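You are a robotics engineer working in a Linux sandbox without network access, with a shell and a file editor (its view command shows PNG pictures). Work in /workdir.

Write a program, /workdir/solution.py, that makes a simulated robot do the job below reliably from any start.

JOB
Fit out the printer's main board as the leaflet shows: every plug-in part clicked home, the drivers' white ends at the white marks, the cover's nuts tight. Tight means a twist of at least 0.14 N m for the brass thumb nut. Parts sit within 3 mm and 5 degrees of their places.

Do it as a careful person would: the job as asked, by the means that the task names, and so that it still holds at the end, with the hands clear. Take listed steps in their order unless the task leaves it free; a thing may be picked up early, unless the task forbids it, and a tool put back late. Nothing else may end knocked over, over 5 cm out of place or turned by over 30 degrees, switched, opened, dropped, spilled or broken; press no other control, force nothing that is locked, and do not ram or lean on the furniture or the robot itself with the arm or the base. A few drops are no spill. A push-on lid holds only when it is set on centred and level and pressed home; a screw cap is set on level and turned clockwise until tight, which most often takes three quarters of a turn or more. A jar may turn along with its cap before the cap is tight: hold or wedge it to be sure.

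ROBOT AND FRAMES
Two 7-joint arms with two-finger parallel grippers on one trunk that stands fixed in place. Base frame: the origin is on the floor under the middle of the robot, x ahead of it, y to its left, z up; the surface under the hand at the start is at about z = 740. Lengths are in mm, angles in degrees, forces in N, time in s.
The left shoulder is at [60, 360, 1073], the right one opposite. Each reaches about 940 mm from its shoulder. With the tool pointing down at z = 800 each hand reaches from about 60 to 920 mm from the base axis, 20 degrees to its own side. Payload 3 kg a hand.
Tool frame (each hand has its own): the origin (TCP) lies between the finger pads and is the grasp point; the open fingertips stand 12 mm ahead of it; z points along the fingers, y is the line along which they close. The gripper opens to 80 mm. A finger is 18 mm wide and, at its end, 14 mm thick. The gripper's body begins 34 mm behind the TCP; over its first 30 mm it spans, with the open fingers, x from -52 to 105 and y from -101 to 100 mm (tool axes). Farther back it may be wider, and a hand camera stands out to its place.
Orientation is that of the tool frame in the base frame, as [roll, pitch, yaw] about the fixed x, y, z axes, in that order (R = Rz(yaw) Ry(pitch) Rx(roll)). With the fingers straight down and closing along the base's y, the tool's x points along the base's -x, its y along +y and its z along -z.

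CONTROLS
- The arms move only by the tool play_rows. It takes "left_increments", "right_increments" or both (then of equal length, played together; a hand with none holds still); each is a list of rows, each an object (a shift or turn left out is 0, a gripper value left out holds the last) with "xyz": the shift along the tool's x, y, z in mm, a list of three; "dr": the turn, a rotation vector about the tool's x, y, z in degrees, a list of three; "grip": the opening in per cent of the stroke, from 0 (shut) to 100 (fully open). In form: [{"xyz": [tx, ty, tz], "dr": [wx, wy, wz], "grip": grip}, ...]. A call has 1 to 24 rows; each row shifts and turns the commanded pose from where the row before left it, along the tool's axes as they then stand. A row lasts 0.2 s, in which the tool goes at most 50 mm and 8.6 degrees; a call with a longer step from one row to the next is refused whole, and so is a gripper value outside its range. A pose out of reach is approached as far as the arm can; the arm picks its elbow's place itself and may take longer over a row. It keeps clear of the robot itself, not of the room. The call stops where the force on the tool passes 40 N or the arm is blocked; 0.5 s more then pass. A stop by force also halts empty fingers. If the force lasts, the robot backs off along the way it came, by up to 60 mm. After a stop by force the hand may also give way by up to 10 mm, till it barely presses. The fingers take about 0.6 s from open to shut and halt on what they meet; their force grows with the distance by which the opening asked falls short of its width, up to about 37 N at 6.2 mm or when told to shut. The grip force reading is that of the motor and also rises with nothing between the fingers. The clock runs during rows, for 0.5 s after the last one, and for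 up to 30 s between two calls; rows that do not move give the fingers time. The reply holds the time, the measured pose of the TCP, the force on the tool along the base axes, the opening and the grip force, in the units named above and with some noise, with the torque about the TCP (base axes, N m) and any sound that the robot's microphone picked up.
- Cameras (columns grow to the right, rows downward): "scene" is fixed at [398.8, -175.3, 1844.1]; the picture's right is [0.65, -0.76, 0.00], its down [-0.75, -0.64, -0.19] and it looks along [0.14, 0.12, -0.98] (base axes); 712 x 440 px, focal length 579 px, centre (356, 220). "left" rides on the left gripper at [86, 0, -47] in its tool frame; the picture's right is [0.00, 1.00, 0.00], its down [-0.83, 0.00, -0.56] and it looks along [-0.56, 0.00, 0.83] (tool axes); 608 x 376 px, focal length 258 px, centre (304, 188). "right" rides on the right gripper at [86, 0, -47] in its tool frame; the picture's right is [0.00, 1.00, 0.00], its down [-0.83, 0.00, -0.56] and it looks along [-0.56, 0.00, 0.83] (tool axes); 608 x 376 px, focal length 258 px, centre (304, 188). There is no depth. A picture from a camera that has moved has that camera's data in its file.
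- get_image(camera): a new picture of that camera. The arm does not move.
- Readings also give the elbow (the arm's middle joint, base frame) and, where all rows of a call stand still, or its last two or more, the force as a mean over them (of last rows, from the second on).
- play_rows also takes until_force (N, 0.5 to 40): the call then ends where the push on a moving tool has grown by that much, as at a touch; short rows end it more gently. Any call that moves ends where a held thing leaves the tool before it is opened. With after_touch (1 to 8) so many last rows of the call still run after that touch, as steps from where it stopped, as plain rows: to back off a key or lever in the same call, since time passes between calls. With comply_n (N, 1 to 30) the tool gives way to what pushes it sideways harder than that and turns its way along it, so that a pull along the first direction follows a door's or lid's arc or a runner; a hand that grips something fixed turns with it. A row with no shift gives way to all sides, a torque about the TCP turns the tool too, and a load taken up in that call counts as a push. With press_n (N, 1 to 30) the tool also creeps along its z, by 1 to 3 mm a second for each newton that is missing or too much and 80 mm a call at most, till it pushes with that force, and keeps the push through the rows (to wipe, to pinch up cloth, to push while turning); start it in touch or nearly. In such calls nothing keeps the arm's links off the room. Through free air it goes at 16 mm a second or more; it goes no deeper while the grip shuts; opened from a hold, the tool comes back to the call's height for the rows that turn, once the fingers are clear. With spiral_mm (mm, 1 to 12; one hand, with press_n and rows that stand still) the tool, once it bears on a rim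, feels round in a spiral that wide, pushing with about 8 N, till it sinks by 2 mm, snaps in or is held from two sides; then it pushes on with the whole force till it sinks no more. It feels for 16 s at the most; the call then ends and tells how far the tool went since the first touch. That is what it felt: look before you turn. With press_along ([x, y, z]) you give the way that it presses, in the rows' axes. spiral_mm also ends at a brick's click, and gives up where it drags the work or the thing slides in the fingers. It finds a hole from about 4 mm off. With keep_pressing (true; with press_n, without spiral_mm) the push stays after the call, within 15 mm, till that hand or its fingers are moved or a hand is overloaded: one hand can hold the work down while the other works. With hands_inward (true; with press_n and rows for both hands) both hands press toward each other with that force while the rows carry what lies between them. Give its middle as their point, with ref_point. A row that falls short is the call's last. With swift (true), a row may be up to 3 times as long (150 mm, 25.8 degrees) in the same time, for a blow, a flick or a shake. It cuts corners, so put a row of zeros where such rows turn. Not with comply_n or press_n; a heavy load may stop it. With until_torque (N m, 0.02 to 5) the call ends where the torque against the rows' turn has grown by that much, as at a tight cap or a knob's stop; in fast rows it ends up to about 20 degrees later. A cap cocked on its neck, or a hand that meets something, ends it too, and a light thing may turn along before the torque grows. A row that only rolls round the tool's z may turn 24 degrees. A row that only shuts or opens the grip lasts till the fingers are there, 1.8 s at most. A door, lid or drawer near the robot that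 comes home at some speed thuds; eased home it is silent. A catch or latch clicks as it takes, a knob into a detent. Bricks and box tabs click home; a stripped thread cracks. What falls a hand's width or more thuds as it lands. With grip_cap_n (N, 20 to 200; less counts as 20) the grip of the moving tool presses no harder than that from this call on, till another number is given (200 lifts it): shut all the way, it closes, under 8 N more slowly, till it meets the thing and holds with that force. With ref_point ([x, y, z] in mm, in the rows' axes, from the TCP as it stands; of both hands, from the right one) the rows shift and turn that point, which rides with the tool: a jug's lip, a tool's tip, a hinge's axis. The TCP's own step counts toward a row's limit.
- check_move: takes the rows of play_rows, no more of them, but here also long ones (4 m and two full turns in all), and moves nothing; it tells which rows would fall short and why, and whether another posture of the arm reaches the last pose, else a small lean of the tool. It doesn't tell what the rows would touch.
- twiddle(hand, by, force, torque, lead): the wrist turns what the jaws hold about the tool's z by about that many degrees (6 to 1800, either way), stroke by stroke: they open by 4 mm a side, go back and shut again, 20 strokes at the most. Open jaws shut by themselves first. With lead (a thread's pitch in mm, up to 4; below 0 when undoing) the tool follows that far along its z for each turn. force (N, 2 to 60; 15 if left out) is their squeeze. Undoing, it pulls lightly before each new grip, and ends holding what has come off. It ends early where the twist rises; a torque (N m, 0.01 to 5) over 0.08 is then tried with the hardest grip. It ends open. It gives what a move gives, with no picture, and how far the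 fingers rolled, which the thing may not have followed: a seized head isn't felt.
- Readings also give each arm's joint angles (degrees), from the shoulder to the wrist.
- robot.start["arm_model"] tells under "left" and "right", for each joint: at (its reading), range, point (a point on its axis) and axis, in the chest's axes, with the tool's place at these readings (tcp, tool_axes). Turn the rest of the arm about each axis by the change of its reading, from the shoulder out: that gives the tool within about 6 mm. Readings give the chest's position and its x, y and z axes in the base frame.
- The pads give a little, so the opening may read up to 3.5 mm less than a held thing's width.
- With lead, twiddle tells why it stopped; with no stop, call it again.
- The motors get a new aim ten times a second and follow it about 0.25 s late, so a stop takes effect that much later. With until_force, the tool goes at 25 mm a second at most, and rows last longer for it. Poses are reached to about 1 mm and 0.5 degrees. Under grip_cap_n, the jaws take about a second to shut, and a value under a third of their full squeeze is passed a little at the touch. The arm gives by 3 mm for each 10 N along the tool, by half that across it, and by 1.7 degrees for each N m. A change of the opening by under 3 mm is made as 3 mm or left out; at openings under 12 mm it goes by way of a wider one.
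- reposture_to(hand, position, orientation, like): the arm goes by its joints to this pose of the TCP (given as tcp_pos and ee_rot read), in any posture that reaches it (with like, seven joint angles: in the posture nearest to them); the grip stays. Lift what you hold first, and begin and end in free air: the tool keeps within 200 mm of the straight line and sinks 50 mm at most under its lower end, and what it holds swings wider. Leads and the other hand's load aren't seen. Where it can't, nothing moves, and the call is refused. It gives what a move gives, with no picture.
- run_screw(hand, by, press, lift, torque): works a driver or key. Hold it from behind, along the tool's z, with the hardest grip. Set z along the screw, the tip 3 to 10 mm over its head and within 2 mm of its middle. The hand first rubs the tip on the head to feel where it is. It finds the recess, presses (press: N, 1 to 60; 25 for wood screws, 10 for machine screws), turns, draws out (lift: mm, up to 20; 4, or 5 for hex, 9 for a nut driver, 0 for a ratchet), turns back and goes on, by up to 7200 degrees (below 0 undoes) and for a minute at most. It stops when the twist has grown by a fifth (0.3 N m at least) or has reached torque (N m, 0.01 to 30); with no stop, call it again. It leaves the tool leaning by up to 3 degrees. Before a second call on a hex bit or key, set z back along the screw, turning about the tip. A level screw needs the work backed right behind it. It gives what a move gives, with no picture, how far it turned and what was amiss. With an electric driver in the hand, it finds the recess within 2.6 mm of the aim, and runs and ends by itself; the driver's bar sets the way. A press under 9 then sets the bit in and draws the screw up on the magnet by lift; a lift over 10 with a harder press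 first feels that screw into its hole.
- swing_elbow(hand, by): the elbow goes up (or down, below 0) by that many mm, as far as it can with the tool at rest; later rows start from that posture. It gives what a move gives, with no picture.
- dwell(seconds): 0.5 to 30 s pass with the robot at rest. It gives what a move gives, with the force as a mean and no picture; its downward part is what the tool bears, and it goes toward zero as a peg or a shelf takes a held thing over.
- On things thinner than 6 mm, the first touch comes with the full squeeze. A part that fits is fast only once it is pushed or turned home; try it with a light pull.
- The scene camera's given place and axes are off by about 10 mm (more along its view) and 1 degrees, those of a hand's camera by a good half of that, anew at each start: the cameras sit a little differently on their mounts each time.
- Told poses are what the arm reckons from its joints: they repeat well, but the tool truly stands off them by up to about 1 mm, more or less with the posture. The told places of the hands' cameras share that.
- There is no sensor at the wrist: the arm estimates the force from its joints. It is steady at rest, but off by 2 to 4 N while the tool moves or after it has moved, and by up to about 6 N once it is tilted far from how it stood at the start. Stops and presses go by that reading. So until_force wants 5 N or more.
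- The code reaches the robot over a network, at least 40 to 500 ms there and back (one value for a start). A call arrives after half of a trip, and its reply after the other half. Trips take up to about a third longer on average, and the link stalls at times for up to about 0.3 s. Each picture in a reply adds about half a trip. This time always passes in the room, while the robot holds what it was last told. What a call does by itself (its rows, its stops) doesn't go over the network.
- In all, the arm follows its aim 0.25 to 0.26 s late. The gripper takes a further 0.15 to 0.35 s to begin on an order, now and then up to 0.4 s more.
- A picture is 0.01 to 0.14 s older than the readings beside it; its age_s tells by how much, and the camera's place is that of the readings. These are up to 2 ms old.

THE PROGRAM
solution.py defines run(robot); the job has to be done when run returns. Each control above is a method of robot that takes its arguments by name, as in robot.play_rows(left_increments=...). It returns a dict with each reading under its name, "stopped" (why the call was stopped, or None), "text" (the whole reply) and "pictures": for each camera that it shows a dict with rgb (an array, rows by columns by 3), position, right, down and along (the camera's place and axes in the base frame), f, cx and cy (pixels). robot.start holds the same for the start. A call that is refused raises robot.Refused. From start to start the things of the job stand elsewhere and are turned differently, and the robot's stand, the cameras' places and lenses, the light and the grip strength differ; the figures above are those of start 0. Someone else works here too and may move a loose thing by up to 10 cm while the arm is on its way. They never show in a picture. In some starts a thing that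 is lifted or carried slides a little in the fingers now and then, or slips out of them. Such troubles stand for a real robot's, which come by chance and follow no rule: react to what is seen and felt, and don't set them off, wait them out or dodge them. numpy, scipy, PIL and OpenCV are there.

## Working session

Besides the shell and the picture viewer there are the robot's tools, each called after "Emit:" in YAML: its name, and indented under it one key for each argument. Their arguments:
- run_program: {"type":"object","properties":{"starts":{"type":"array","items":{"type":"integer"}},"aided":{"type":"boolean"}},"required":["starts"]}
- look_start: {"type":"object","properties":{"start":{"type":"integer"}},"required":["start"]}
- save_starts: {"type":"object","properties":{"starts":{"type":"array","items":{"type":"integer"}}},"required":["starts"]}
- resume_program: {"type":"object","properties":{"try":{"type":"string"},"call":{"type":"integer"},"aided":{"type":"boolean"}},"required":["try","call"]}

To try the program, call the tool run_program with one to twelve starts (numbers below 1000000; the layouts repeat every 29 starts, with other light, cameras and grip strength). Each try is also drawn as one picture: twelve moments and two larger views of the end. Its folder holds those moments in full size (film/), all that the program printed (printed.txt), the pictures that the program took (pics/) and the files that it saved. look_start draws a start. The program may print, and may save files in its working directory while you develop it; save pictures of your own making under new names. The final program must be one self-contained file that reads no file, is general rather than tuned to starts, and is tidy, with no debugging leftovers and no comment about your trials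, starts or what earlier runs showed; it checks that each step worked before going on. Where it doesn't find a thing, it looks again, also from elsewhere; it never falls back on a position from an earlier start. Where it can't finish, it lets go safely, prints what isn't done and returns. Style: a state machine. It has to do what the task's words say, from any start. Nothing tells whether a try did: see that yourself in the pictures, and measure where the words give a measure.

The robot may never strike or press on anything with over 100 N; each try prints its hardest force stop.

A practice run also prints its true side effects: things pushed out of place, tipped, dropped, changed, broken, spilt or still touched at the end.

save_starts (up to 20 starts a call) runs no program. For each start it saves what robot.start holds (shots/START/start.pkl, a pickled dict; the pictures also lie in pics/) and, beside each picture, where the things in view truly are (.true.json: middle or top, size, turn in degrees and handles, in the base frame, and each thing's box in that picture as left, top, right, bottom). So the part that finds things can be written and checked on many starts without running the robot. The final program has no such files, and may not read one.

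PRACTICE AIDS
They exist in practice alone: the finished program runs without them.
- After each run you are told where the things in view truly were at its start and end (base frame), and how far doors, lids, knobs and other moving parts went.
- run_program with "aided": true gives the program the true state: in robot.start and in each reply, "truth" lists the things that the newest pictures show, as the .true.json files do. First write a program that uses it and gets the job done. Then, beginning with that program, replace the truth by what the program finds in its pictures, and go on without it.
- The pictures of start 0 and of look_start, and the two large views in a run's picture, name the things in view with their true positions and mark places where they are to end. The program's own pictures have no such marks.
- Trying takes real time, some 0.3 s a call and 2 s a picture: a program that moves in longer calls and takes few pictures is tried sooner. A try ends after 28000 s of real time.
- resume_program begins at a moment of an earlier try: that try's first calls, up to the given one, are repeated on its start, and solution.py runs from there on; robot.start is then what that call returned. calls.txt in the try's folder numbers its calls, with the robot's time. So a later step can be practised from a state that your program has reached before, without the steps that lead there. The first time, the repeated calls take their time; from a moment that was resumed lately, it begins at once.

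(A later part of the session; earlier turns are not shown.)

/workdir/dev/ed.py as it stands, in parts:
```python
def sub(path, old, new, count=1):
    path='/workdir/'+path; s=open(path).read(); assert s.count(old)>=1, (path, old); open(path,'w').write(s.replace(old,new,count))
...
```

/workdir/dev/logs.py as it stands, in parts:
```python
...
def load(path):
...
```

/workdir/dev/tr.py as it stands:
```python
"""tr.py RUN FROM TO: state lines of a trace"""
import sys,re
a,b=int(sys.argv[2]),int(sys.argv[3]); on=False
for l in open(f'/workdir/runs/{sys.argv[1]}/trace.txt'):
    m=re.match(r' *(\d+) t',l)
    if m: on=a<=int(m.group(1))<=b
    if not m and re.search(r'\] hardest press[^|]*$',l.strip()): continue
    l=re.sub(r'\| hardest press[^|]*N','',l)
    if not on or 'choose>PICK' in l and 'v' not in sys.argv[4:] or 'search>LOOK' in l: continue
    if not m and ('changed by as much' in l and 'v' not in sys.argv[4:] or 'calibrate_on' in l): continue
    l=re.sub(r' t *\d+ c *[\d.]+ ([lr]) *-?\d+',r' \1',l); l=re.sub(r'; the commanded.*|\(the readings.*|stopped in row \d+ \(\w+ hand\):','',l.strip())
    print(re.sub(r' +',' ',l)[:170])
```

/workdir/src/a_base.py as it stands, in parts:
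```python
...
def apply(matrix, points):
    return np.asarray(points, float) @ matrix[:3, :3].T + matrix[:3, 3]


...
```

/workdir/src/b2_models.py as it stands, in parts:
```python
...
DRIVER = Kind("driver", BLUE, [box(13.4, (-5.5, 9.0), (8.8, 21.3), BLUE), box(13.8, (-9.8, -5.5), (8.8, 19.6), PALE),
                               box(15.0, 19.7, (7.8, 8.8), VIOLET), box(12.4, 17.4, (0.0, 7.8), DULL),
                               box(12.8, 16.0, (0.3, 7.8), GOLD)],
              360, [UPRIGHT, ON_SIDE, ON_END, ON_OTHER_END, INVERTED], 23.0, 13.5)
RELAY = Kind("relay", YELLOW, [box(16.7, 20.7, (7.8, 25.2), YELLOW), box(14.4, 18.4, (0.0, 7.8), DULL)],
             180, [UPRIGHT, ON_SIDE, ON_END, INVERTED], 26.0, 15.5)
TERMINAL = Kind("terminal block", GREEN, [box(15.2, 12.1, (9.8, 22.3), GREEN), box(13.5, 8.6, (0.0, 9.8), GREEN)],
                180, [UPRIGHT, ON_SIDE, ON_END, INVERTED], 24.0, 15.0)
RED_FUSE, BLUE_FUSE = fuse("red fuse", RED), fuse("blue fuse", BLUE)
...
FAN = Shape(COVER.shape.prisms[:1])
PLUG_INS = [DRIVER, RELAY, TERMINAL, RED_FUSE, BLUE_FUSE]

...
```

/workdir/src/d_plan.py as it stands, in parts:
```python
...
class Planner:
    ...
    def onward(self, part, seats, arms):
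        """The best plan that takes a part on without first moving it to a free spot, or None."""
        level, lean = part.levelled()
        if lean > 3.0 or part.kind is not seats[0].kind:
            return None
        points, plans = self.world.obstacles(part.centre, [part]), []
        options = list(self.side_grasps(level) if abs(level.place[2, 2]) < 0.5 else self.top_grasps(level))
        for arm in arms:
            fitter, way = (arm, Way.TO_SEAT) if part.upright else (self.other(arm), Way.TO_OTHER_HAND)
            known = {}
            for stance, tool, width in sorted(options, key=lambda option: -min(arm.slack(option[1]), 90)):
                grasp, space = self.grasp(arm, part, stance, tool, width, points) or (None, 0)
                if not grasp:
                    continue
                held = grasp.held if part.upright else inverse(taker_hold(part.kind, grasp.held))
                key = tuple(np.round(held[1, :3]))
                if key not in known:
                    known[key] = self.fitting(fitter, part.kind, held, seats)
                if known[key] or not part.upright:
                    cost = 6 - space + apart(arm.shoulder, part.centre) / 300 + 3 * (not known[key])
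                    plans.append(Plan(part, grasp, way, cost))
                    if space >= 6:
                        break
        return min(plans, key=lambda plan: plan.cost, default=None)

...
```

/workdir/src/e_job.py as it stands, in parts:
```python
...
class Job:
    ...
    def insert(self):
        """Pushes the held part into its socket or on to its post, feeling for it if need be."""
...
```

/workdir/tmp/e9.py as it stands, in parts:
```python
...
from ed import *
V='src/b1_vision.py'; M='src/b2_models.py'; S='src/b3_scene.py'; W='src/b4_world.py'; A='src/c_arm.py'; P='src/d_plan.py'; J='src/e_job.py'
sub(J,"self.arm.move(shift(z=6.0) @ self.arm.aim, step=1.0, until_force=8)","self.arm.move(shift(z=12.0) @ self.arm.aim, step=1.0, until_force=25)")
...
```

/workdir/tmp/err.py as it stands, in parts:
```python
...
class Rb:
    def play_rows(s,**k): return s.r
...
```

```bash
cd /workdir && export OMP_NUM_THREADS=1 OPENBLAS_NUM_THREADS=1; python dev/calls.py 038_start35 613 626 | cut -c1-210; python dev/tr.py 038_start35 625 720 | cut -c1-190
```

```text
613 r 2 [0.  0.8 0.3]   t 1867.4 [681.2, -244.7, 816.4] [-179.9, -0.1, 139.3] F [2.5, 1.3, 2.2] g 29.5  
614 r 2 [ 0.4 -0.6 -0.1]   t 1868.5 [680.2, -244.4, 816.4] [-179.9, -0.1, 139.3] F [2.2, 2.5, 3.7] g 29.5  
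615 r 0   {'by': 800, 'force': 15.0, 'torque': 0.1, 'lead': 0.8} t 1914.0 [680.5, -245.0, 815.5] [179.7, 0.1, 151.3] F [2.5, 3.0, 1.7] g 29.4  fingers rolled: 572.0 | strokes: 5 | stopped: the twist at the wris
616 r 2 [ 0.2  0.  -1. ]   t 1915.1 [680.6, -245.1, 816.6] [179.7, 0.1, 151.3] F [2.6, 2.6, 2.0] g 29.4  
617 r 0   {'by': 300, 'force': 60.0, 'torque': 0.25, 'lead': 0.8} t 1948.6 [679.0, -245.4, 817.0] [180.0, 0.0, -148.4] F [2.5, 2.6, 3.6] g 29.2  fingers rolled: 300.0 | strokes: 4
618 r 2 [-1.4 -0.3  0.5]   t 1949.7 [680.4, -244.7, 817.1] [180.0, 0.0, -148.4] F [2.1, 4.2, 1.2] g 29.2  
619 r 2 [ 0.1 -0.1  0.5]   t 1950.9 [680.2, -244.9, 816.2] [180.0, 0.0, -148.4] F [1.9, 3.8, 3.5] g 29.2  
620 r 0   {'by': 300, 'force': 60.0, 'torque': 0.25, 'lead': 0.8} t 1974.6 [679.2, -241.2, 817.3] [-179.9, 0.0, 91.2] F [-0.3, 3.2, 1.7] g 29.2  fingers rolled: 300.0 | strokes: 3
621 r 2 [-3.7  1.1  0.8]   t 1975.7 [680.0, -245.3, 816.3] [-179.9, 0.0, 91.2] F [2.2, 2.9, 2.3] g 29.2  
622 r 0   {'by': 300, 'force': 60.0, 'torque': 0.2, 'lead': 0.8} t 2002.6 [680.2, -244.9, 816.3] [179.8, 0.3, -153.4] F [1.7, 1.9, 2.0] g 29.4  fingers rolled: 62.0 | strokes: 3 | stopped: the twist at the wris
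623 r 2 [-0.1 -0.1 -0.2]   t 2003.7 [680.3, -244.9, 816.3] [-179.9, -0.1, -153.4] F [1.0, 1.7, -0.5] g 29.4  
624 r 3 [  0.   0. -45.]   t 2005.0 [679.7, -244.1, 861.7] [-179.9, -0.1, -153.4] F [1.7, 2.3, 1.3] g 29.4  
-- check
625 pic right
-- choose
-- look
626 r 10 [-156.9  226.7   13.9] [80]  t 2009.8 [700.0, 30.7, 847.1] [179.9, -0.1, -144.3] F [2.4, 2.9, 2.5] g 79.4  
625 r choose>LOOK nut [644. 58. 750.] TO_SEAT o12 p-0 c2
625 r look>CHOOSE nut [644.6 57.4 739.6] y7 t0 s0.99 f0.78
636 play_rows {} [644.9, 57.4, 800.9] the held thing left the tool
629 r pick>SEARCH gap 0.0 held [-0. -0. 16.5] p-0.0 s1.00 f0.00
636 r look>CHOOSE
640 l choose>LOOK
643 r look>SURVEY
646 r survey>CHOOSE 1 parts ['[ 630. -169.8 755.6] y0 t0', '[ 630.2 -169.8 755.8] y0 t0']
668 l choose>LOOK nut [584. 136. 746.] TO_OTHER_HAND o12 p-0 c2
671 l look>CHOOSE nut [583.9 135.7 755.6] y170 t180 s0.92 f0.49
675 l pick>HAND_OVER gap 18.1 held [ 0.3 -0. 3.4] p179.7 s1.00 f0.00
find_offered d [-0.5 -0.2 -0.8] rot [ 0.9 0. -0. ] s0.99 f0.78
find_offered d [-0.1 0.6 0.4] rot [ 0.3 -0. -0.1] s0.96 f0.74
683 r hand_over>AIM gap 17.4 held [-0.2 0. 23.5] p0.1 s1.00 f0.00
697 r aim>SET_DOWN gap 17.4 held [-0.2 0. 23.5] p0.1 s1.00 f0.00 seat [ 50. -75.] board [0. 0. 0.]
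697 r set_down>CHOOSE
701 r choose>LOOK nut [465. -20. 750.] TO_SEAT o12 p0 c2
701 r look>CHOOSE nut [464.7 -19.8 739.6] y-6 t0 s1.00 f0.72
705 r pick>AIM gap 18.5 held [ 0. -0. 16.] p0.0 s1.00 f0.00
712 r aim>INSERT gap 18.5 held [ 0. -0. 16.2] p0.0 s0.96 f0.63 seat [-50. -75.] board [-0.4 -0.2 -0. ]
717 play_rows {'press_n': 10.0, 'spiral_mm': 4} [579.9, -244.3, 820.0] the right tool went since the first touch: [-0.1, 0.0, -0.4] | it sank and bears again, or is held 
716 r insert>SCREW off [0.2 0.7 4.3]
718 twiddle {'by': 800, 'torque': 0.1} [580.5, -244.5, 818.1] fingers rolled: 800.0 | strokes: 6
717 r screw>CHECK tight True
find_fitted d [ 0.1 0.4 -0.2] s0.98 f0.69
```

```bash
cd /workdir && export OMP_NUM_THREADS=1 OPENBLAS_NUM_THREADS=1; python dev/calls.py 038_start48 570 581 | cut -c1-250; echo; python dev/calls.py 038_start38 283 293 | cut -c1-250; python dev/tr.py 038_start38 278 296 | cut -c1-190
```

```text
570 l 1 [0 0 0] [0] {'grip_cap_n': 200} t 1565.8 [616.3, 161.7, 755.6] [-179.9, 0.0, -180.0] F [1.1, 0.4, 2.3] g 18.0  
571 l 4 [  0.   0. -45.]   t 1567.2 [616.6, 161.7, 800.4] [-179.9, 0.0, -180.0] F [1.7, 1.2, -1.3] g 18.0  
-- aim
572 l 13 [   7.6 -209.7  -35.2]   t 1570.5 [680.0, -44.2, 835.5] [179.9, -0.4, -135.0] F [0.3, 1.6, 1.1] g 18.0  
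573 pic left
574 l 2 [-0.6 -0.7 10.8]  {'until_force': 8} t 1572.3 [681.5, -43.5, 824.9] [179.9, -0.4, -135.0] F [-0.3, 0.1, 1.5] g 18.0  
575 l 2 [ 0.6 -0.3 -0.5]   t 1573.3 [680.8, -44.5, 824.5] [179.9, -0.4, -135.0] F [0.5, 0.4, 0.9] g 18.0  
576 l 2 [-0.3 -0.2 -0.9]   t 1574.3 [681.3, -44.8, 826.0] [179.9, -0.4, -135.0] F [-0.7, 0.0, 0.6] g 18.0  
577 l 6 [ 0.   0.  12.8]  {'until_force': 7} t 1575.5 [680.5, -44.3, 820.5] [179.8, -0.4, -135.0] F [0.7, -0.3, -0.6] g 18.0  stopped in row 4 (left hand): the force on the tool passed its limit at 40 N (the readings are from after the stop); the com
-- insert
578 l 6 [0 0 0]  {'press_n': 10.0, 'spiral_mm': 4} t 1580.3 [680.4, -44.3, 820.4] [180.0, -0.3, -135.0] F [-0.4, 0.3, 1.8] g 18.0  the left tool went since the first touch: [0.0, 0.0, -0.1] | stopped in row 6 (left hand): it sank and bears again, or 
-- screw
579 l 0   {'by': 800, 'force': 15.0, 'torque': 0.1, 'lead': 0.8} t 1621.6 [680.0, -44.4, 819.3] [179.6, 0.2, -35.8] F [1.5, 1.6, -0.5] g 29.1  fingers rolled: 800.0 | strokes: 5
580 l 2 [ 0.9 -0.3  3.1]   t 1622.6 [681.0, -45.3, 815.9] [-180.0, 0.1, -35.8] F [0.0, 1.3, 1.3] g 29.1  
581 l 2 [-0.4 -0.3 -0.2]   t 1623.6 [680.0, -44.1, 816.1] [-180.0, 0.0, -35.8] F [-0.8, 0.4, 0.7] g 29.1  

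283 l 9 [44.6 53.3 50. ] [31]  t 638.9 [743.5, 53.0, 798.6] [180.0, 0.1, 141.6] F [0.2, 0.7, -0.7] g 30.5  
284 pic left
285 l 3 [-1.2  0.  37. ]   t 641.0 [744.7, 52.4, 761.1] [-180.0, 0.2, 141.2] F [0.0, 1.0, 0.4] g 30.5  
286 l 2 [-0.2  0.4  0.2]   t 642.2 [744.7, 52.3, 761.2] [-180.0, 0.2, 141.2] F [0.0, 0.9, 0.4] g 30.5  
287 l 2 [-0.2  0.5  0.3]   t 643.4 [745.6, 53.0, 761.2] [-180.0, 0.2, 141.2] F [0.1, 1.3, 0.2] g 30.5  
288 l 7 [0. 0. 8.]  {'until_force': 10} t 645.6 [745.4, 52.4, 752.9] [-180.0, 0.2, 141.2] F [1.1, 1.4, 2.7] g 30.5  
289 l 1 [0 0 0] [0] {'grip_cap_n': 200} t 646.8 [745.3, 52.5, 753.0] [-180.0, 0.1, 141.2] F [-0.3, 0.8, 1.2] g 17.8  stopped in row 1 (left hand): the force on the tool passed its limit at 40 N (the readings are from after the stop); the commanded po
290 l 4 [ -0.1   0.  -45. ]   t 648.5 [745.7, 52.6, 797.9] [-180.0, 0.1, 141.2] F [0.8, 0.4, -1.2] g 18.9  
-- hand_over
291 l 14 [  61.5 -258.8 -110.9]   t 652.2 [469.9, -0.1, 900.3] [179.8, 45.1, 89.9] F [1.2, 0.4, -1.1] g 18.9  
292 r 19 [-122.6  343.   107.4] [32]  t 657.9 [469.8, -65.6, 950.9] [179.9, 44.9, -90.2] F [1.4, 0.5, 1.2] g 31.6  
293 pic right
278 l look>CHOOSE red fuse [742. 55.2 742.2] y-38 t90 s0.77 f0.58
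289 play_rows {} [745.3, 52.5, 753.0] the force on the tool passed its limit at 40 N 
282 l pick>HAND_OVER gap 18.9 held [ 3.2 0. 10.8] p-90.1 s1.00 f0.00
find_offered d [-0.1 0. -0.3] rot [-1.6 -0. 0. ] s0.85 f0.63
find_offered d [ 0.1 0.5 -0.1] rot [ 0.9 0.1 -0. ] s0.77 f0.83
290 r hand_over>AIM gap 17.8 held [-0.5 0. 26.3] p-0.0 s1.00 f0.00
```

```bash
cd /workdir && export OMP_NUM_THREADS=1 OPENBLAS_NUM_THREADS=1; python dev/calls.py 038_start43 203 236 j | cut -c1-260; python dev/tr.py 038_start43 200 240 | cut -c1-190
```

```text
203 l 2 [ 0.6 -0.   0.4]   t 418.1 [785.1, 293.6, 766.4] [-180.0, 0.0, -85.6] F [-0.7, 0.2, 1.1] g 24.2 [15.2, 56.8, -13.0, 78.2, 15.1, 46.7, 91.9] 
204 l 7 [0. 0. 8.]  {'until_force': 10} t 420.2 [785.0, 293.0, 757.9] [-180.0, 0.0, -85.6] F [-0.2, 1.1, 2.0] g 24.2 [15.1, 57.9, -12.9, 77.6, 15.2, 46.3, 91.9] 
205 l 1 [0 0 0] [0] {'grip_cap_n': 200} t 422.2 [785.1, 293.0, 758.1] [-180.0, 0.0, -85.6] F [-0.4, 1.0, 2.5] g 17.6 [15.1, 57.8, -12.9, 77.6, 15.2, 46.3, 91.9] 
206 l 4 [  0.   0. -45.]   t 423.7 [785.0, 293.0, 802.0] [179.9, 0.0, -85.6] F [-0.1, -0.4, 0.6] g 17.6 [15.8, 52.8, -13.7, 79.8, 14.5, 49.2, 92.1] 
-- hand_over
207 l 24 [ 133.2   85.5 -107.8]   t 430.0 [535.2, 119.1, 877.0] [179.9, 27.3, 162.4] F [-0.7, -0.4, -1.5] g 17.6 [45.0, 16.2, -25.9, 141.9, -51.8, -6.3, 57.0] 
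208 l 12 [ -48.4 -119.2   13.9]   t 433.2 [470.5, -1.0, 897.8] [179.5, 45.1, 89.9] F [1.6, -0.6, -1.6] g 17.6 [-1.4, 35.5, 23.6, 116.7, -114.9, -32.6, 49.3] 
209 r 19 [-120.9  341.3  110.4] [31]  t 438.7 [468.9, -67.7, 947.1] [-179.5, 44.8, -89.2] F [-0.4, 1.4, -0.2] g 30.8 [15.8, 0.8, 12.6, 142.5, 75.7, 39.6, -125.1] 
210 pic right
211 r 2 [-2.3 -1.9 33.3] [31]  t 440.1 [470.6, -42.9, 925.2] [179.7, 43.7, -89.8] F [-0.6, 1.5, 0.4] g 30.8 [17.6, 5.9, 14.3, 139.6, 77.6, 35.9, -125.4] 
212 pic right
213 r 2 [ 0. -0. 11.]   t 441.6 [470.4, -35.0, 917.4] [179.7, 43.7, -89.8] F [-1.0, 1.2, 0.0] g 30.8 [18.1, 7.7, 14.9, 138.6, 79.0, 34.8, -126.4] 
214 r 2 [ 0.  0. 14.]  {'until_force': 8} t 443.0 [470.7, -25.0, 907.2] [179.7, 43.7, -89.8] F [-0.9, 1.5, 0.8] g 30.8 [18.8, 9.9, 15.5, 137.4, 80.7, 33.4, -127.6] 
215 r 1 [0 0 0] [0] {'grip_cap_n': 200} t 444.1 [470.8, -25.1, 907.2] [179.7, 43.7, -89.8] F [-0.6, 1.4, 0.9] g 17.9 [18.7, 9.9, 15.5, 137.4, 80.7, 33.4, -127.6] 
216 l 1 [0 0 0] [31] {'grip_cap_n': 200} t 445.5 [470.5, -1.2, 897.9] [179.4, 45.1, 89.9] F [0.1, -1.3, -1.5] g 30.8 [-1.4, 35.4, 23.6, 116.9, -114.6, -32.4, 49.1] 
217 l 7 [   0.    0. -140.]   t 447.6 [468.3, 83.4, 981.8] [178.9, 45.2, 89.6] F [1.9, -0.6, -0.2] g 30.8 [-41.1, 38.0, 65.9, 116.0, -163.5, -32.8, 91.9] left hand out of reach, approached as far as the arm can: row 6 (row 6: joint 5, 6 at its end (1 is at the
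218 l 18 [203.  268.1 -89.7] [80]  t 451.5 [494.5, 289.9, 964.8] [179.3, 21.7, 138.1] F [-0.8, -0.8, 0.7] g 80.0 [-12.1, 7.1, 11.0, 126.3, -155.6, -32.5, 117.8] left hand out of reach, approached as far as the arm can: row 11 (row 11: joint 6, 7 at its end (1 
219 l 0   {'by': 300} t 452.4 [494.5, 289.8, 964.6] [179.3, 21.6, 138.0] F [-0.6, -0.9, 0.6] g 80.0 [-12.1, 7.2, 11.0, 126.3, -155.7, -32.5, 117.9] left hand out of reach, approached as far as the arm can: row 1
220 l 0   {'position': [620.1, 499.9, 953.2], 'orientation': [180.0, 0.0, 180.0], 'like': [-15.0, 15.0, 0.0, 120.0, 0.0, 45.0, -15.0]} t 457.0 [620.0, 500.1, 953.1] [179.9, 0.0, -179.9] F [-0.2, 0.9, -0.3] g 80.0 [-13.2, 13.2, -0.9, 119.9, 0.2, 47.0, -14.0] 
-- aim
221 r 13 [  34.4 -131.4   89.5]   t 460.3 [601.6, -43.0, 804.8] [179.7, -0.1, -90.0] F [1.1, 0.4, 0.7] g 17.9 [39.2, 36.6, -9.1, 108.7, 9.5, 35.7, -65.8] 
222 pic right
223 r 2 [ 0.2  0.1 10.1]  {'until_force': 8} t 462.3 [601.9, -43.0, 794.7] [179.7, -0.1, -90.0] F [1.4, 1.9, 0.0] g 17.9 [38.9, 37.8, -8.8, 108.4, 9.6, 34.8, -65.9] 
224 r 2 [-0.5 -0.1 -0.1]   t 463.4 [601.8, -43.0, 794.6] [179.7, -0.1, -90.0] F [1.5, 1.9, 0.0] g 17.9 [38.9, 37.8, -8.8, 108.4, 9.6, 34.8, -65.9] 
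225 r 2 [-0.5 -0.2 -0.2]   t 464.5 [602.4, -41.9, 794.5] [179.7, -0.1, -90.0] F [2.3, 1.7, -1.3] g 17.9 [39.0, 38.0, -8.7, 108.1, 9.6, 34.9, -65.8] 
226 r 7 [-0.   0.  15.8]  {'until_force': 7} t 466.2 [602.8, -41.6, 788.5] [179.7, -0.1, -90.0] F [0.6, 1.0, -0.6] g 17.9 [38.7, 38.8, -8.5, 107.8, 9.6, 34.4, -65.8] stopped in row 5 (right hand): the force on the tool changed by as much as was asked; the comm
-- insert
227 r 6 [0 0 0]  {'press_n': 25.0} t 468.1 [603.9, -40.0, 787.7] [-179.9, 0.2, -90.0] F [-5.6, -2.4, 25.0] g 17.6 [38.6, 39.0, -8.2, 107.7, 9.6, 33.8, -65.8] 
228 r 6 [0 0 0]  {'press_n': 25.0, 'spiral_mm': 4} t 469.4 [602.0, -41.5, 787.6] [-179.9, 0.1, -90.0] F [-0.5, -0.3, 1.1] g 17.6 [38.6, 38.7, -8.2, 108.3, 9.4, 33.6, -65.7] the right tool went since the first touch: [-1.6, -1.3, -0.3] | stopped in row 4 (right
229 r 2 [ -0.1  -0.1 -30. ]  {'until_force': 20} t 471.6 [602.8, -41.2, 817.6] [-179.8, 0.2, -90.0] F [0.6, 1.4, 0.2] g 17.6 [38.8, 35.0, -8.6, 109.2, 8.4, 36.1, -65.1] 
-- aim
230 r 7 [ 0.4 -0.2 12.2]   t 473.7 [602.8, -41.4, 805.8] [-180.0, 0.0, -90.0] F [1.0, 1.7, 0.9] g 17.6 [37.9, 36.5, -7.6, 108.6, 7.9, 35.3, -64.7] 
231 pic right
232 r 2 [-0.  -0.1 10.3]  {'until_force': 8} t 475.6 [603.0, -41.5, 795.2] [-180.0, 0.0, -90.0] F [1.4, 2.1, 2.1] g 17.6 [37.6, 37.7, -7.4, 108.3, 8.0, 34.4, -64.8] 
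233 r 2 [0.5 0.7 0.2]   t 476.7 [601.8, -41.9, 795.4] [-180.0, 0.0, -90.0] F [1.6, 1.8, 1.6] g 17.6 [37.7, 37.6, -7.4, 108.6, 7.9, 34.3, -64.7] 
234 r 7 [-0.   0.  15.8]  {'until_force': 7} t 478.4 [602.2, -41.5, 789.1] [-180.0, 0.0, -90.0] F [-0.4, 1.6, 3.3] g 17.6 [37.4, 38.4, -7.1, 108.2, 7.9, 33.8, -64.7] stopped in row 5 (right hand): the force on the tool changed by as much as was asked; the comm
-- insert
235 r 6 [0 0 0]  {'press_n': 25.0} t 480.4 [602.3, -41.8, 781.0] [-180.0, 0.0, -90.0] F [-8.4, -3.4, 25.1] g 17.6 [37.1, 39.5, -6.8, 107.9, 8.0, 33.1, -64.8] heard: snap
-- check
236 r 1 [0 0 0] [26] {'grip_cap_n': 200} t 482.3 [602.2, -42.0, 781.1] [-180.0, 0.0, -90.0] F [1.0, 1.6, 0.8] g 25.7 [37.1, 39.4, -6.7, 108.0, 7.8, 33.1, -64.7] 
206 r hand_over>AIM gap 17.9 held [ 0.2 -0. 26.3] p0.2 s1.00 f0.00
220 r aim>INSERT gap 17.9 held [ 0.2 -0. 26.7] p0.2 s0.75 f0.81 seat [-28. -22.] board [-0. -0.2 -0. ]
228 play_rows {'press_n': 25.0, 'spiral_mm': 4} [602.0, -41.5, 787.6] the right tool went since the first touch: [-1.6, -1.3, -0.3] | the force on the tool passed its lim
226 r insert>AIM off [ 0.8 1.4 36. ]
229 r aim>INSERT gap 17.6 held [ 0.2 -0. 26.9] p0.2 s0.77 f0.67 seat [-28. -22.] board [ 0. 0. -0.]
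235 play_rows {'press_n': 25.0} [602.3, -41.8, 781.0] heard: snap
234 r insert>CHECK off [ 0.2 0.4 -0.7]
find_fitted d [-0.1 -0. 0. ] s0.79 f0.48
235 r check>CHOOSE
238 l choose>LOOK red fuse [438. 9. 741.] TO_OTHER_HAND o12 p-0 c2
```

```bash
cd /workdir && export OMP_NUM_THREADS=1 OPENBLAS_NUM_THREADS=1; python dev/tr.py 038_start52 280 400 | grep -v find_ | cut -c1-150; echo; python dev/tr.py 038_start52 580 884 | grep -v "find_\|twiddle" | cut -c1-150
```

```text
292 r choose>LOOK red fuse [609. 92. 744.] DRAG [-24. 14. 0.]
292 r look>CHOOSE red fuse [611.2 105.2 745. ] y-96 t92 s0.87 f0.79
296 r pick>LOOK
303 r look>CHOOSE red fuse [608.1 102.6 741.1] y-101 t90 s0.98 f0.84
307 r choose>DRAG red fuse [606. 90. 741.] DRAG [-14. 24. 0.]
307 r drag>LOOK
316 r look>CHOOSE red fuse [596.6 127.1 741.1] y-101 t90 s0.90 f0.83
320 r choose>DRAG red fuse [594. 114. 741.] DRAG [-27. -7. 0.]
320 r drag>LOOK
326 r look>CHOOSE red fuse [573. 121.3 741.2] y-102 t90 s0.97 f0.86
330 l choose>LOOK red fuse [570. 108. 741.] TO_OTHER_HAND o8 p-0 c5
333 l look>CHOOSE red fuse [572.2 120.9 740.9] y-101 t90 s0.95 f0.81
337 l pick>HAND_OVER gap 18.0 held [ 3.3 -0. 10.8] p-90.0 s1.00 f0.00
346 play_rows {} [563.1, 107.8, 851.3] the held thing left the tool
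345 l hand_over>SEARCH gap 0.0 held [ 3.3 -0. 10.8] p-90.0 s1.00 f0.00
346 l look>CHOOSE
350 l choose>LOOK red fuse [584. 182. 745.] ASIDE o12 p-0 c3
350 l look>CHOOSE red fuse [583.9 181.2 758.3] y81 t180 s0.79 f0.74
354 l pick>SET_DOWN gap 4.8 held [-1.6 0. -6.5] p-179.9 s1.00 f0.00
362 l set_down>CHOOSE
366 r choose>LOOK red fuse [462. -21. 745.] TO_OTHER_HAND o12 p-0 c2
370 r look>CHOOSE red fuse [462.6 -20.1 758.6] y91 t180 s0.78 f0.84
374 r pick>HAND_OVER gap 18.0 held [0.1 0. 0.4] p179.9 s1.00 f0.00
381 l hand_over>AIM gap 18.0 held [ 0.2 0. 26.2] p0.1 s1.00 f0.00
395 l aim>INSERT gap 18.0 held [ 0.2 -0.1 26.5] p0.1 s0.30 f0.66 seat [-28. -3.] board [-0. 0.3 -0. ]
402 play_rows {'press_n': 25.0} [601.4, -23.3, 780.0] heard: snap

584 l aim>SEARCH gap 0.0 held [-0.4 0. 37.7] p-0.1 s1.00 f0.00 seat [50. 75.] board [0. 0. 0.]
585 l look>CHOOSE
589 r choose>LOOK sleeve [743. -33. 758.] TO_SEAT o12 p-0 c3
592 r look>CHOOSE sleeve [743.4 -32.3 738.8] y0 t0 s0.94 f0.94
596 r pick>AIM gap 11.8 held [ 0.2 -0. 38.5] p0.0 s1.00 f0.00
603 r aim>INSERT gap 11.8 held [ 0.2 -0.1 38.4] p-0.0 s0.99 f0.98 seat [-50. -75.] board [-0.3 0.1 -0. ]
609 r insert>CHECK off [-0. 1. 0.2]
609 r check>CHOOSE
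612 l choose>LOOK sleeve [780. 45. 759.] TO_SEAT o12 p-0 c3
616 l look>CHOOSE sleeve [779. 44.7 738.5] y2 t0 s0.95 f0.91
620 l pick>AIM gap 11.8 held [-0.2 0. 38.2] p0.1 s1.00 f0.00
628 l aim>INSERT gap 11.8 held [-0.2 0.4 37.9] p0.1 s1.00 f0.91 seat [50. 75.] board [ 0.3 0.1 -0. ]
634 l insert>CHECK off [-0. -0.1 0.1]
634 l check>CHOOSE
637 l choose>LOOK sleeve [817. 76. 745.] ASIDE o12 p40 c6
637 l look>CHOOSE sleeve [797.4 75. 744.6] y5 t90 s1.00 f0.94
641 l pick>SET_DOWN gap 11.5 held [17.7 -0. 4.3] p-104.1 s1.00 f0.00
648 l set_down>CHOOSE
652 r choose>LOOK sleeve [468. -21. 745.] TO_OTHER_HAND o12 p-0 c2
655 r look>CHOOSE sleeve [488.5 -20.3 744.9] y-180 t90 s1.00 f0.99
659 r pick>HAND_OVER gap 11.5 held [13.8 0. 7.1] p-89.8 s1.00 f0.00
668 l hand_over>AIM gap 11.8 held [ 0.4 -0. 37.2] p-0.1 s1.00 f0.00
684 play_rows {} [533.2, 40.9, 888.4] heard: thud, thud | the held thing left the tool
683 l aim>SEARCH gap 0.0 held [ 0.4 -0. 37.2] p-0.1 s1.00 f0.00 seat [-50. 75.] board [0. 0. 0.]
684 l look>CHOOSE sleeve [494.7 10.1 744.6] y51 t90 s0.99 f0.89
688 l pick>HAND_OVER gap 11.5 held [13.4 -0. 7.2] p-89.9 s1.00 f0.00
695 r hand_over>AIM gap 11.8 held [-0.2 0. 36.8] p0.3 s1.00 f0.00
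708 r aim>INSERT gap 11.8 held [-0.2 0. 37.4] p0.3 s0.98 f0.93 seat [-50. 75.] board [ 0.2 -0.4 -0. ]
712 r insert>CHECK off [ 0.6 -0.5 0.6]
712 r check>CHOOSE
715 r choose>LOOK cover [ 655. -283. 753.] TO_SEAT o12 p-0 c2
715 r look>CHOOSE cover [ 655. -283.5 738.9] y84 t0 s0.77 f0.81
719 r pick>AIM gap 39.8 held [ 0.1 0. 21.1] p-0.1 s1.00 f0.00
727 r aim>INSERT gap 39.8 held [ 0.1 0. 20.8] p-0.1 s0.87 f0.84 seat [0. 0.] board [ 0.1 -0.2 -0. ]
733 r insert>CHECK off [0.3 0.3 0.1]
733 r check>CHOOSE
736 l choose>LOOK nut [489. 186. 749.] TO_SEAT o12 p-0 c2
739 l look>CHOOSE nut [488.6 185.9 738.6] y4 t0 s0.99 f0.75
743 l pick>AIM gap 18.5 held [ 0.8 -0. 15.7] p-0.0 s1.00 f0.00
750 l aim>INSERT gap 18.2 held [ 0.8 0. 17.8] p-0.0 s0.98 f0.63 seat [50. 75.] board [ 0.6 0.3 -0. ]
757 play_rows {'press_n': 10.0, 'spiral_mm': 4} [679.7, 55.2, 820.9] the left tool went since the first touch: [0.0, 0.0, -0.1] | it sank and bears ag
756 l insert>SCREW off [-0.3 -0.2 4.6]
757 l screw>CHECK tight True
772 l check>CHOOSE
773 l choose>LOOK nut [563. 200. 749.] TO_SEAT o12 p-0 c2
773 l look>CHOOSE nut [563.8 200.9 738.6] y2 t0 s0.99 f0.78
777 l pick>AIM gap 18.0 held [ 0.4 0. 15.8] p0.1 s1.00 f0.00
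785 l aim>INSERT gap 18.0 held [ 0.4 0.1 15.8] p0.1 s0.98 f0.57 seat [-50. 75.] board [-0. 0.3 -0. ]
791 play_rows {'press_n': 10.0, 'spiral_mm': 4} [578.7, 54.8, 819.1] the left tool went since the first touch: [0.0, 0.0, -0.3] | it sank and bears ag
790 l insert>SCREW off [ 0.3 -0.1 4.8]
791 l screw>CHECK tight True
805 l check>CHOOSE
806 l choose>LOOK nut [626. 316. 749.] TO_SEAT o12 p-0 c2
806 l look>CHOOSE nut [626.1 316.9 738.6] y-2 t0 s0.99 f0.79
811 l pick>AIM gap 18.0 held [-0.2 -0. 16.3] p0.3 s1.00 f0.00
819 l aim>INSERT gap 18.0 held [-0.2 -0.1 16.5] p0.3 s0.98 f0.55 seat [-50. -75.] board [-0.3 0.5 -0. ]
826 play_rows {'press_n': 10.0, 'spiral_mm': 4} [579.3, -95.0, 819.6] the left tool went since the first touch: [0.0, 0.0, -0.1] | it sank and bears a
825 l insert>SCREW off [ 0.5 -0.1 4.6]
826 l screw>CHECK tight True
845 l check>CHOOSE
846 l choose>LOOK nut [623. 137. 749.] TO_SEAT o12 p-0 c2
846 l look>CHOOSE nut [623.2 136. 738.6] y-4 t0 s0.99 f0.81
850 l pick>AIM gap 18.2 held [-0.3 0. 15.6] p0.0 s1.00 f0.00
858 l aim>INSERT gap 18.2 held [-0.3 0. 15.4] p0.0 s0.98 f0.58 seat [ 50. -75.] board [-0.1 0.5 -0. ]
865 play_rows {'press_n': 10.0, 'spiral_mm': 4} [680.2, -97.1, 815.8] the left tool went since the first touch: [1.1, -2.0, -2.8] | it sank and bears 
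864 l insert>SCREW off [ 1.4 -2.4 1.9]
865 l screw>CHECK tight True
880 l check>CHOOSE
881 l choose>FINISH
881 l finish>END
```

```bash
cd /workdir && export OMP_NUM_THREADS=1 OPENBLAS_NUM_THREADS=1; python - <<'EOF'
import sys; sys.path.insert(0,'dev')
from ed import *
sub('src/b2_models.py','''PLUG_INS = [DRIVER, RELAY, TERMINAL, RED_FUSE, BLUE_FUSE]''','''FUSES = [RED_FUSE, BLUE_FUSE]
PLUG_INS = [DRIVER, RELAY, TERMINAL] + FUSES''')
sub('src/d_plan.py','''        """The best plan that takes a part on without first moving it to a free spot, or None."""''','''        """The best plan that takes a part on without first moving it to a free spot, or None.

        A hand that can't reach the seat takes a part over only to stand it up, which a fuse won't do.
        """''')
sub('src/d_plan.py','''if known[key] or not part.upright:''','''if known[key] or not part.upright and part.kind not in FUSES:''')
EOF
grep -n "choose" runs/038_start45/trace.txt | sed -n 1,60p | grep -i "blue fuse" | head -3; cat dev/drops.py; python dev/final.py 038 | cut -c1-200 | tail -30
```

```text
71: 227 t 501 c 4.6 r  15 choose>LOOK blue fuse [ 842. -245.  792.] ASIDE o12 p-0 c5
73: 231 t 524 c 2.3 r   6 choose>LOOK blue fuse [ 858. -274.  742.] ASIDE o8 p-14 c19
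75: 235 t 531 c 2.1 r   6 choose>PICK blue fuse [ 858. -275.  742.] ASIDE o8 p-14 c19


# ======== development only: lets go of parts on the way, to practise the recovery ========
_DROP = {'driver': .25, 'relay': .5, 'blue fuse': .5, 'red fuse': .5, 'terminal block': .4, 'sleeve': .3, 'cover': .6, 'nut': .3}
_SEED, _MOST, _TOTAL = 0, 2, 99
_run0 = run
def run(robot):
    rng = np.random.default_rng(_SEED + int(abs(robot.start['left_tcp_pos'][0]) * 1000 + abs(robot.start['right_tcp_pos'][1]) * 77))
    S = {'armed': False, 'count': {}, 'job': None}
    aim0, play0 = Job.aim, Arm.play
    def aim(self):
        k = self.load.kind.name; key = (k, len(self.seats)); S['job'] = self; S['key'] = key
        S['armed'] = rng.random() < _DROP.get(k, 0) and S['count'].get(key, 0) < _MOST and sum(S['count'].values()) < _TOTAL
        r = aim0(self); S['armed'] = False
        return r
    def play(self, rows, **options):
        if not (S['armed'] and len(rows) >= 4 and not options): return play0(self, rows, **options)
        S['armed'] = False; S['count'][S['key']] = S['count'].get(S['key'], 0) + 1; S['job'].tries = 0; S['job'].looks = []
        n = len(rows); k = int(rng.integers(max(0, n - 7), n)) if rng.random() < .7 else int(rng.integers(0, n))
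        rows = [dict(r) for r in rows[:k + 2]]; rows[k].update(grip_row(self.gap + 8))
        play0(self, rows); play0(self, [{}]); play0(self, [grip_row(0)])
        if self.gap < 2.5: self.reply = dict(self.reply, text=self.reply['text'] + '\nthe held thing left the tool', stopped='lost')
        self.aim = self.tool
        return False
    Job.aim, Arm.play = aim, play
    _run0(robot)
038_start35 blue fuse (-28, -22, 9.5) 738 [ 0.2 -0.  -0.3] 3 90.0 [756.0, 775.0]
038_start43 blue fuse (-28, -22, 9.5) 573 [-0.5 -0.5  0.2] 3 -89.0 [756.0, 775.0]
038_start44 spacer sleeve (50, 75, 20) 619 [-0.3 -0.3  0.2] 180 29.0 [756.0, 796.0]
038_start45 blue fuse (-28, -22, 9.5) 816 [-0.3  0.5 -0.2] 3 89.0 [756.0, 775.0]
038_start48 blue fuse (-28, -22, 9.5) 636 [-0.7 -0.   1. ] 5 90.0 [756.0, 776.0]
038_start52 terminal block (-28, 24, 11.5) 881 [1.  0.1 1.7] 0 90.0 [756.0, 779.0]
038_start52 terminal block (-28, 52, 11.5) 881 [1.  0.1 1.7] 0 90.0 [756.0, 779.0]
038_start52 spacer sleeve (-50, 75, 20) 881 [1.  0.1 1.2] 180 -7.0 [756.0, 796.0]
motor driver 60 tilt max 1.0 dz -0.1 1.2 dxy max 1.6
yellow relay 12 tilt max 1.0 dz -0.1 1.2 dxy max 1.6
blue fuse 12 tilt max 5.0 dz -0.6 1.0 dxy max 1.6
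red fuse 12 tilt max 2.0 dz -0.3 1.2 dxy max 1.6
terminal block 24 tilt max 0.0 dz 0.4 1.7 dxy max 1.6
spacer sleeve 48 tilt max 180.0 dz -0.1 1.2 dxy max 1.6
fan cover 12 tilt max 0.0 dz -0.1 1.2 dxy max 1.7
brass thumb nut 14 tilt max 0.0 dz -0.1 1.2 dxy max 1.6
```

```bash
cd /workdir && export OMP_NUM_THREADS=1 OPENBLAS_NUM_THREADS=1; cat > tmp/q9.py <<'EOF'
import sys,glob,pickle,numpy as np,itertools
np.set_printoptions(suppress=True,linewidth=200,precision=1)
for d in sorted(sum([glob.glob(f'/workdir/runs/{r}_start*') for r in sys.argv[1:]],[])):
    f=open(d+'/log.pkl','rb'); state=None; hist={}; info={}
    while True:
        try: e=pickle.load(f)
        except Exception: break
        if e['call']=='start': continue
        if e['call']=='note':
            state=e['state']; cur=e; continue
        r=e['reply']
        if e['call']=='play_rows' and state=='insert' and 'fuse' in cur['load'][0] and 'press_n' in e['args']:
            s=cur['arm']; seat=(cur['board']@cur['place'])[:3,3]
            info.setdefault(cur['load'][0],[]).append((e['n'],s[0],np.array(r[s+'_wrist_force']).round(),'S' if 'spiral_mm' in e['args'] else '', 'stop' if r['stopped'] else ''))
        if e['call']=='get_image':
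            for t in r.get('truth',[]):
                if 'fuse' in t['name'] and t['name'] in info and 760<t['centre'][2]<770: hist.setdefault(t['name'],[]).append((t['tilt'],t['centre'][2]))
    for k in hist: print(d.split('/')[-1],k[:4],' '.join(f'{a}/{b-760:.0f}x{len(list(g))}' for (a,b),g in itertools.groupby(hist[k]))[:70],'|',*info[k][-1])
EOF
python tmp/q9.py 031 038
```

```text
031_start20 blue 0/5x83 | 267 r [-11.  -4.  24.]  
031_start20 red  1/5x76 | 304 r [-12.  -6.  25.]  
031_start21 blue 3/6x73 | 254 l [-11.   9.  25.]  
031_start21 red  0/5x66 | 287 r [-9. -2. 24.]  
031_start22 blue 1/5x73 | 270 r [-10.  -5.  25.]  
031_start22 red  2/5x63 | 324 r [-10.  -5.  24.]  
031_start23 blue 2/6x90 | 270 r [-8. -6. 24.]  
031_start24 blue 4/7x66 | 298 l [1. 0. 0.] S stop
031_start24 red  4/6x59 | 332 r [-11.  -2.  25.]  
031_start25 blue 4/6x82 | 229 r [-8. -5. 24.]  
031_start25 red  2/5x72 | 284 l [-7.  8. 25.]  
031_start26 blue 3/5x66 | 222 r [ 1. -0.  1.] S stop
031_start26 red  3/5x59 | 262 r [-1.  1.  2.]  stop
031_start27 blue 4/6x66 | 256 l [-10.   2.  22.]  
031_start27 red  1/6x59 | 292 r [-10.  -6.  24.]  
031_start28 blue 1/5x71 | 260 r [-8. -4. 26.]  
031_start28 red  2/6x64 | 299 r [-7. -5. 25.]  
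031_start29 blue 1/5x72 | 289 r [-11.  -4.  26.]  
031_start29 red  0/5x65 | 326 r [-11.  -3.  24.]  
031_start30 blue 2/5x85 | 305 r [-12.  -3.  25.]  
031_start30 red  3/6x65 | 375 r [-11.  -5.  26.]  
031_start31 blue 0/5x79 | 299 l [-9.  5. 23.]  
031_start31 red  3/5x69 | 352 l [-8.  8. 23.]  
038_start32 blue 1/5x69 | 261 l [-8.  5. 24.]  
038_start32 red  2/5x62 | 297 r [-4. -2. 11.]  
038_start33 blue 0/5x69 | 286 r [-9. -6. 25.]  
038_start33 red  1/5x59 | 334 l [-10.   8.  24.]  
038_start35 blue 3/5x98 | 245 l [-10.   7.  23.]  
038_start35 red  1/5x91 | 281 r [-4. -0. 23.]  
038_start38 blue 1/5x94 | 272 r [-10.  -4.  24.]  
038_start38 red  1/5x87 | 312 r [-8. -4. 26.]  
038_start40 blue 2/6x77 | 262 r [-10.  -0.  24.]  
038_start40 red  1/5x67 | 311 r [-10.  -4.  25.]  
038_start43 blue 3/5x66 | 235 r [-8. -3. 25.]  
038_start43 red  2/6x59 | 274 r [-7. -2. 24.]  
038_start44 blue 0/5x71 | 257 r [-11.  -4.  25.]  
038_start44 red  1/5x61 | 306 r [-14.  -4.  25.]  
038_start45 blue 3/5x68 | 466 r [-11.  -2.  23.]  
038_start45 red  1/6x61 | 502 r [-9. -0. 24.]  
038_start46 blue 2/5x68 | 228 r [-12.  -3.  24.]  
038_start46 red  2/6x61 | 262 r [-11.  -7.  25.]  
038_start47 blue 1/5x69 | 240 r [-12.  -4.  25.]  
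038_start47 red  1/6x59 | 294 r [-11.  -4.  25.]  
038_start48 blue 5/6x72 | 236 l [-6.  1. 20.]  
038_start48 red  1/5x65 | 271 r [-11.  -5.  24.]  
038_start52 blue 1/5x118 | 267 r [-9. -6. 25.]  
038_start52 red  2/5x86 | 402 l [-8.  4. 24.]  
```

```bash
cd /workdir && export OMP_NUM_THREADS=1 OPENBLAS_NUM_THREADS=1; python dev/calls.py 038_start48 231 240 | cut -c1-230; cat > solution.py <<'EOF'
import numpy as np
from scipy.spatial.transform import Rotation as R
def run(robot):
    def fuse():
        r = robot.get_image(camera='left')
        return [(t['centre'], t['tilt'], t['yaw'], t['foot_top_z']) for t in r['truth'] if t['name'] == 'blue fuse']
    def show(tag, r):
        extra = [l[:50] for l in r['text'].split('\n') if not l.startswith(('left_','right_','chest','t:','stops so','left joints'))]
        print(tag, r['left_tcp_pos'], r['left_wrist_force'], extra, flush=True)
    def go(r, p, **k):
        d = R.from_euler('xyz', r['left_ee_rot'], degrees=True).inv().apply(np.array(p) - r['left_tcp_pos'])
        return robot.play_rows(left_increments=[{'xyz': (d / 4).tolist()}] * 4 + [{}], **k)
    r = robot.dwell(seconds=0.5); show('start', r); print(fuse())
    x, y = r['left_tcp_pos'][:2]
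    for force in (10, 18, 25, 30):
        r = robot.play_rows(left_increments=[{'grip': 0}])
        r = go(r, (x, y, 795)); r = go(r, (x, y, 785), until_force=7); show('touch', r)
        r = robot.play_rows(left_increments=[{}] * 6, press_n=force); show('press', r)
        r = go(r, (x, y, 825)); r = robot.play_rows(left_increments=[{'grip': 40}]); print(force, fuse())
EOF
```

```text
231 pic left
232 l 2 [ 0.   0.1 10.3]  {'until_force': 8} t 460.9 [602.7, -143.2, 794.1] [-180.0, 0.2, 90.3] F [1.5, 2.1, 1.6] g 18.0  
233 l 2 [ 0.6 -0.3  0. ]   t 461.9 [603.1, -142.2, 794.2] [-180.0, 0.2, 90.3] F [1.7, 1.0, 1.2] g 18.0  
234 l 2 [-0.2 -0.6  0.1]   t 462.9 [602.0, -142.3, 794.3] [-180.0, 0.2, 90.3] F [1.5, 0.8, 1.5] g 18.0  
235 l 7 [ 0.   0.  15.8]  {'until_force': 7} t 464.5 [602.2, -141.6, 788.4] [-180.0, 0.2, 90.3] F [0.6, 1.7, 2.0] g 18.0  stopped in row 5 (left hand): the force on the tool changed by as much as was asked; the commanded pose now 
-- insert
236 l 6 [0 0 0]  {'press_n': 25.0} t 466.3 [602.4, -144.0, 777.7] [179.9, 0.4, 90.3] F [-5.8, 1.3, 19.9] g 18.3  heard: snap
-- check
237 l 1 [0 0 0] [26] {'grip_cap_n': 200} t 468.4 [602.4, -144.0, 777.7] [-180.0, 0.3, 90.3] F [-0.8, -0.1, 2.0] g 26.1  
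238 l 3 [ -0.3   0.1 -45. ]   t 469.6 [602.2, -142.6, 812.4] [-180.0, 0.3, 90.3] F [1.5, 0.3, 2.2] g 26.1  
239 pic left
-- choose
-- look
240 l 13 [299.5  33.5 -35.7] [80]  t 473.8 [466.8, 148.2, 848.4] [179.9, -0.2, 159.2] F [1.8, 0.4, 1.0] g 79.8  
```

Emit:
resume_program:
  try: "038_start48"
  call: 239
  aided: true

```text
start 48: the program ran to its end; ended at 508 s after 30 calls; force stops 0; side effects: none; picture: runs/039_start48/film.png
truly, at the start (base frame, mm): spacer sleeve middle [770.0, -122.0, 760.0], turned 63.0 degrees; spacer sleeve middle [586.0, 197.0, 760.0], turned 69.0 degrees; spacer sleeve middle [805.0, -17.0, 760.0], turned -85.0 degrees; spacer sleeve middle [449.0, -116.0, 760.0], turned 91.0 degrees; fan cover middle [758.0, -358.0, 752.0], turned -89.0 degrees; motor driver middle [634.0, 284.0, 751.0], turned 82.0 degrees; motor driver middle [492.0, 157.0, 751.0], turned 23.0 degrees; motor driver middle [518.0, 14.0, 751.0], turned 62.0 degrees; motor driver middle [600.0, 104.0, 751.0], turned -106.0 degrees; motor driver middle [391.0, -112.0, 751.0], turned -72.0 degrees; terminal block middle [790.0, -88.0, 751.0], turned 111.0 degrees; terminal block middle [533.0, -290.0, 751.0], turned -31.0 degrees; red fuse middle [460.0, 212.0, 743.0], turned -142.0 degrees; blue fuse middle [514.0, -165.0, 743.0], turned 134.0 degrees; yellow relay middle [643.0, -401.0, 753.0], turned -137.0 degrees; brass thumb nut middle [616.0, 161.0, 748.0], turned -177.0 degrees
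truly, at the end (base frame, mm): spacer sleeve middle [770.0, -122.0, 760.0], turned 63.0 degrees; spacer sleeve middle [449.0, -116.0, 760.0], turned 91.0 degrees; fan cover middle [758.0, -358.0, 752.0], turned -89.0 degrees; motor driver middle [650.0, -92.0, 767.0], turned -90.0 degrees; motor driver middle [650.0, -64.0, 767.0], turned -89.0 degrees; motor driver middle [650.0, -148.0, 767.0], turned -90.0 degrees; motor driver middle [650.0, -120.0, 767.0], turned -89.0 degrees; motor driver middle [650.0, -176.0, 767.0], turned -90.0 degrees; terminal block middle [790.0, -88.0, 751.0], turned 111.0 degrees; terminal block middle [533.0, -290.0, 751.0], turned -31.0 degrees; red fuse middle [460.0, 212.0, 743.0], turned -142.0 degrees; blue fuse middle [602.0, -142.0, 765.0], turned 90.0 degrees; yellow relay middle [602.0, -170.0, 769.0], turned -90.0 degrees; brass thumb nut middle [549.0, 55.0, 748.0], turned -21.0 degrees; brass thumb nut middle [495.0, -42.0, 748.0], turned -179.0 degrees; new pinion middle [590.0, -640.0, 753.0], turned -78.0 degrees
start [602.2, -142.6, 812.2] [1.5, 0.3, 2.1] []
[([602.0, -142.0, 766.0], 5, 90.0, [756.0, 776.0])]
touch [602.5, -142.7, 788.2] [0.6, 2.8, 1.2] ['stopped in row 5 (left hand): the force on the too']
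press [602.1, -144.0, 787.5] [-2.3, 4.0, 10.1] []
10 [([602.0, -142.0, 766.0], 5, 90.0, [756.0, 776.0])]
touch [602.2, -142.2, 787.8] [1.1, 1.2, 2.3] ['stopped in row 5 (left hand): the force on the too']
press [602.1, -144.1, 787.0] [-5.3, 5.6, 19.4] []
18 [([602.0, -142.0, 765.0], 3, 90.0, [756.0, 775.0])]
touch [602.0, -142.5, 787.4] [0.3, 2.8, 2.3] ['stopped in row 5 (left hand): the force on the too']
press [602.1, -144.2, 786.9] [-7.9, 7.1, 24.8] []
25 [([602.0, -142.0, 765.0], 0, 90.0, [756.0, 775.0])]
touch [602.2, -142.9, 787.3] [0.1, 1.1, 6.4] []
press [602.1, -144.8, 786.7] [-7.6, 6.0, 29.6] []
30 [([602.0, -142.0, 765.0], 2, 90.0, [756.0, 775.0])]
```

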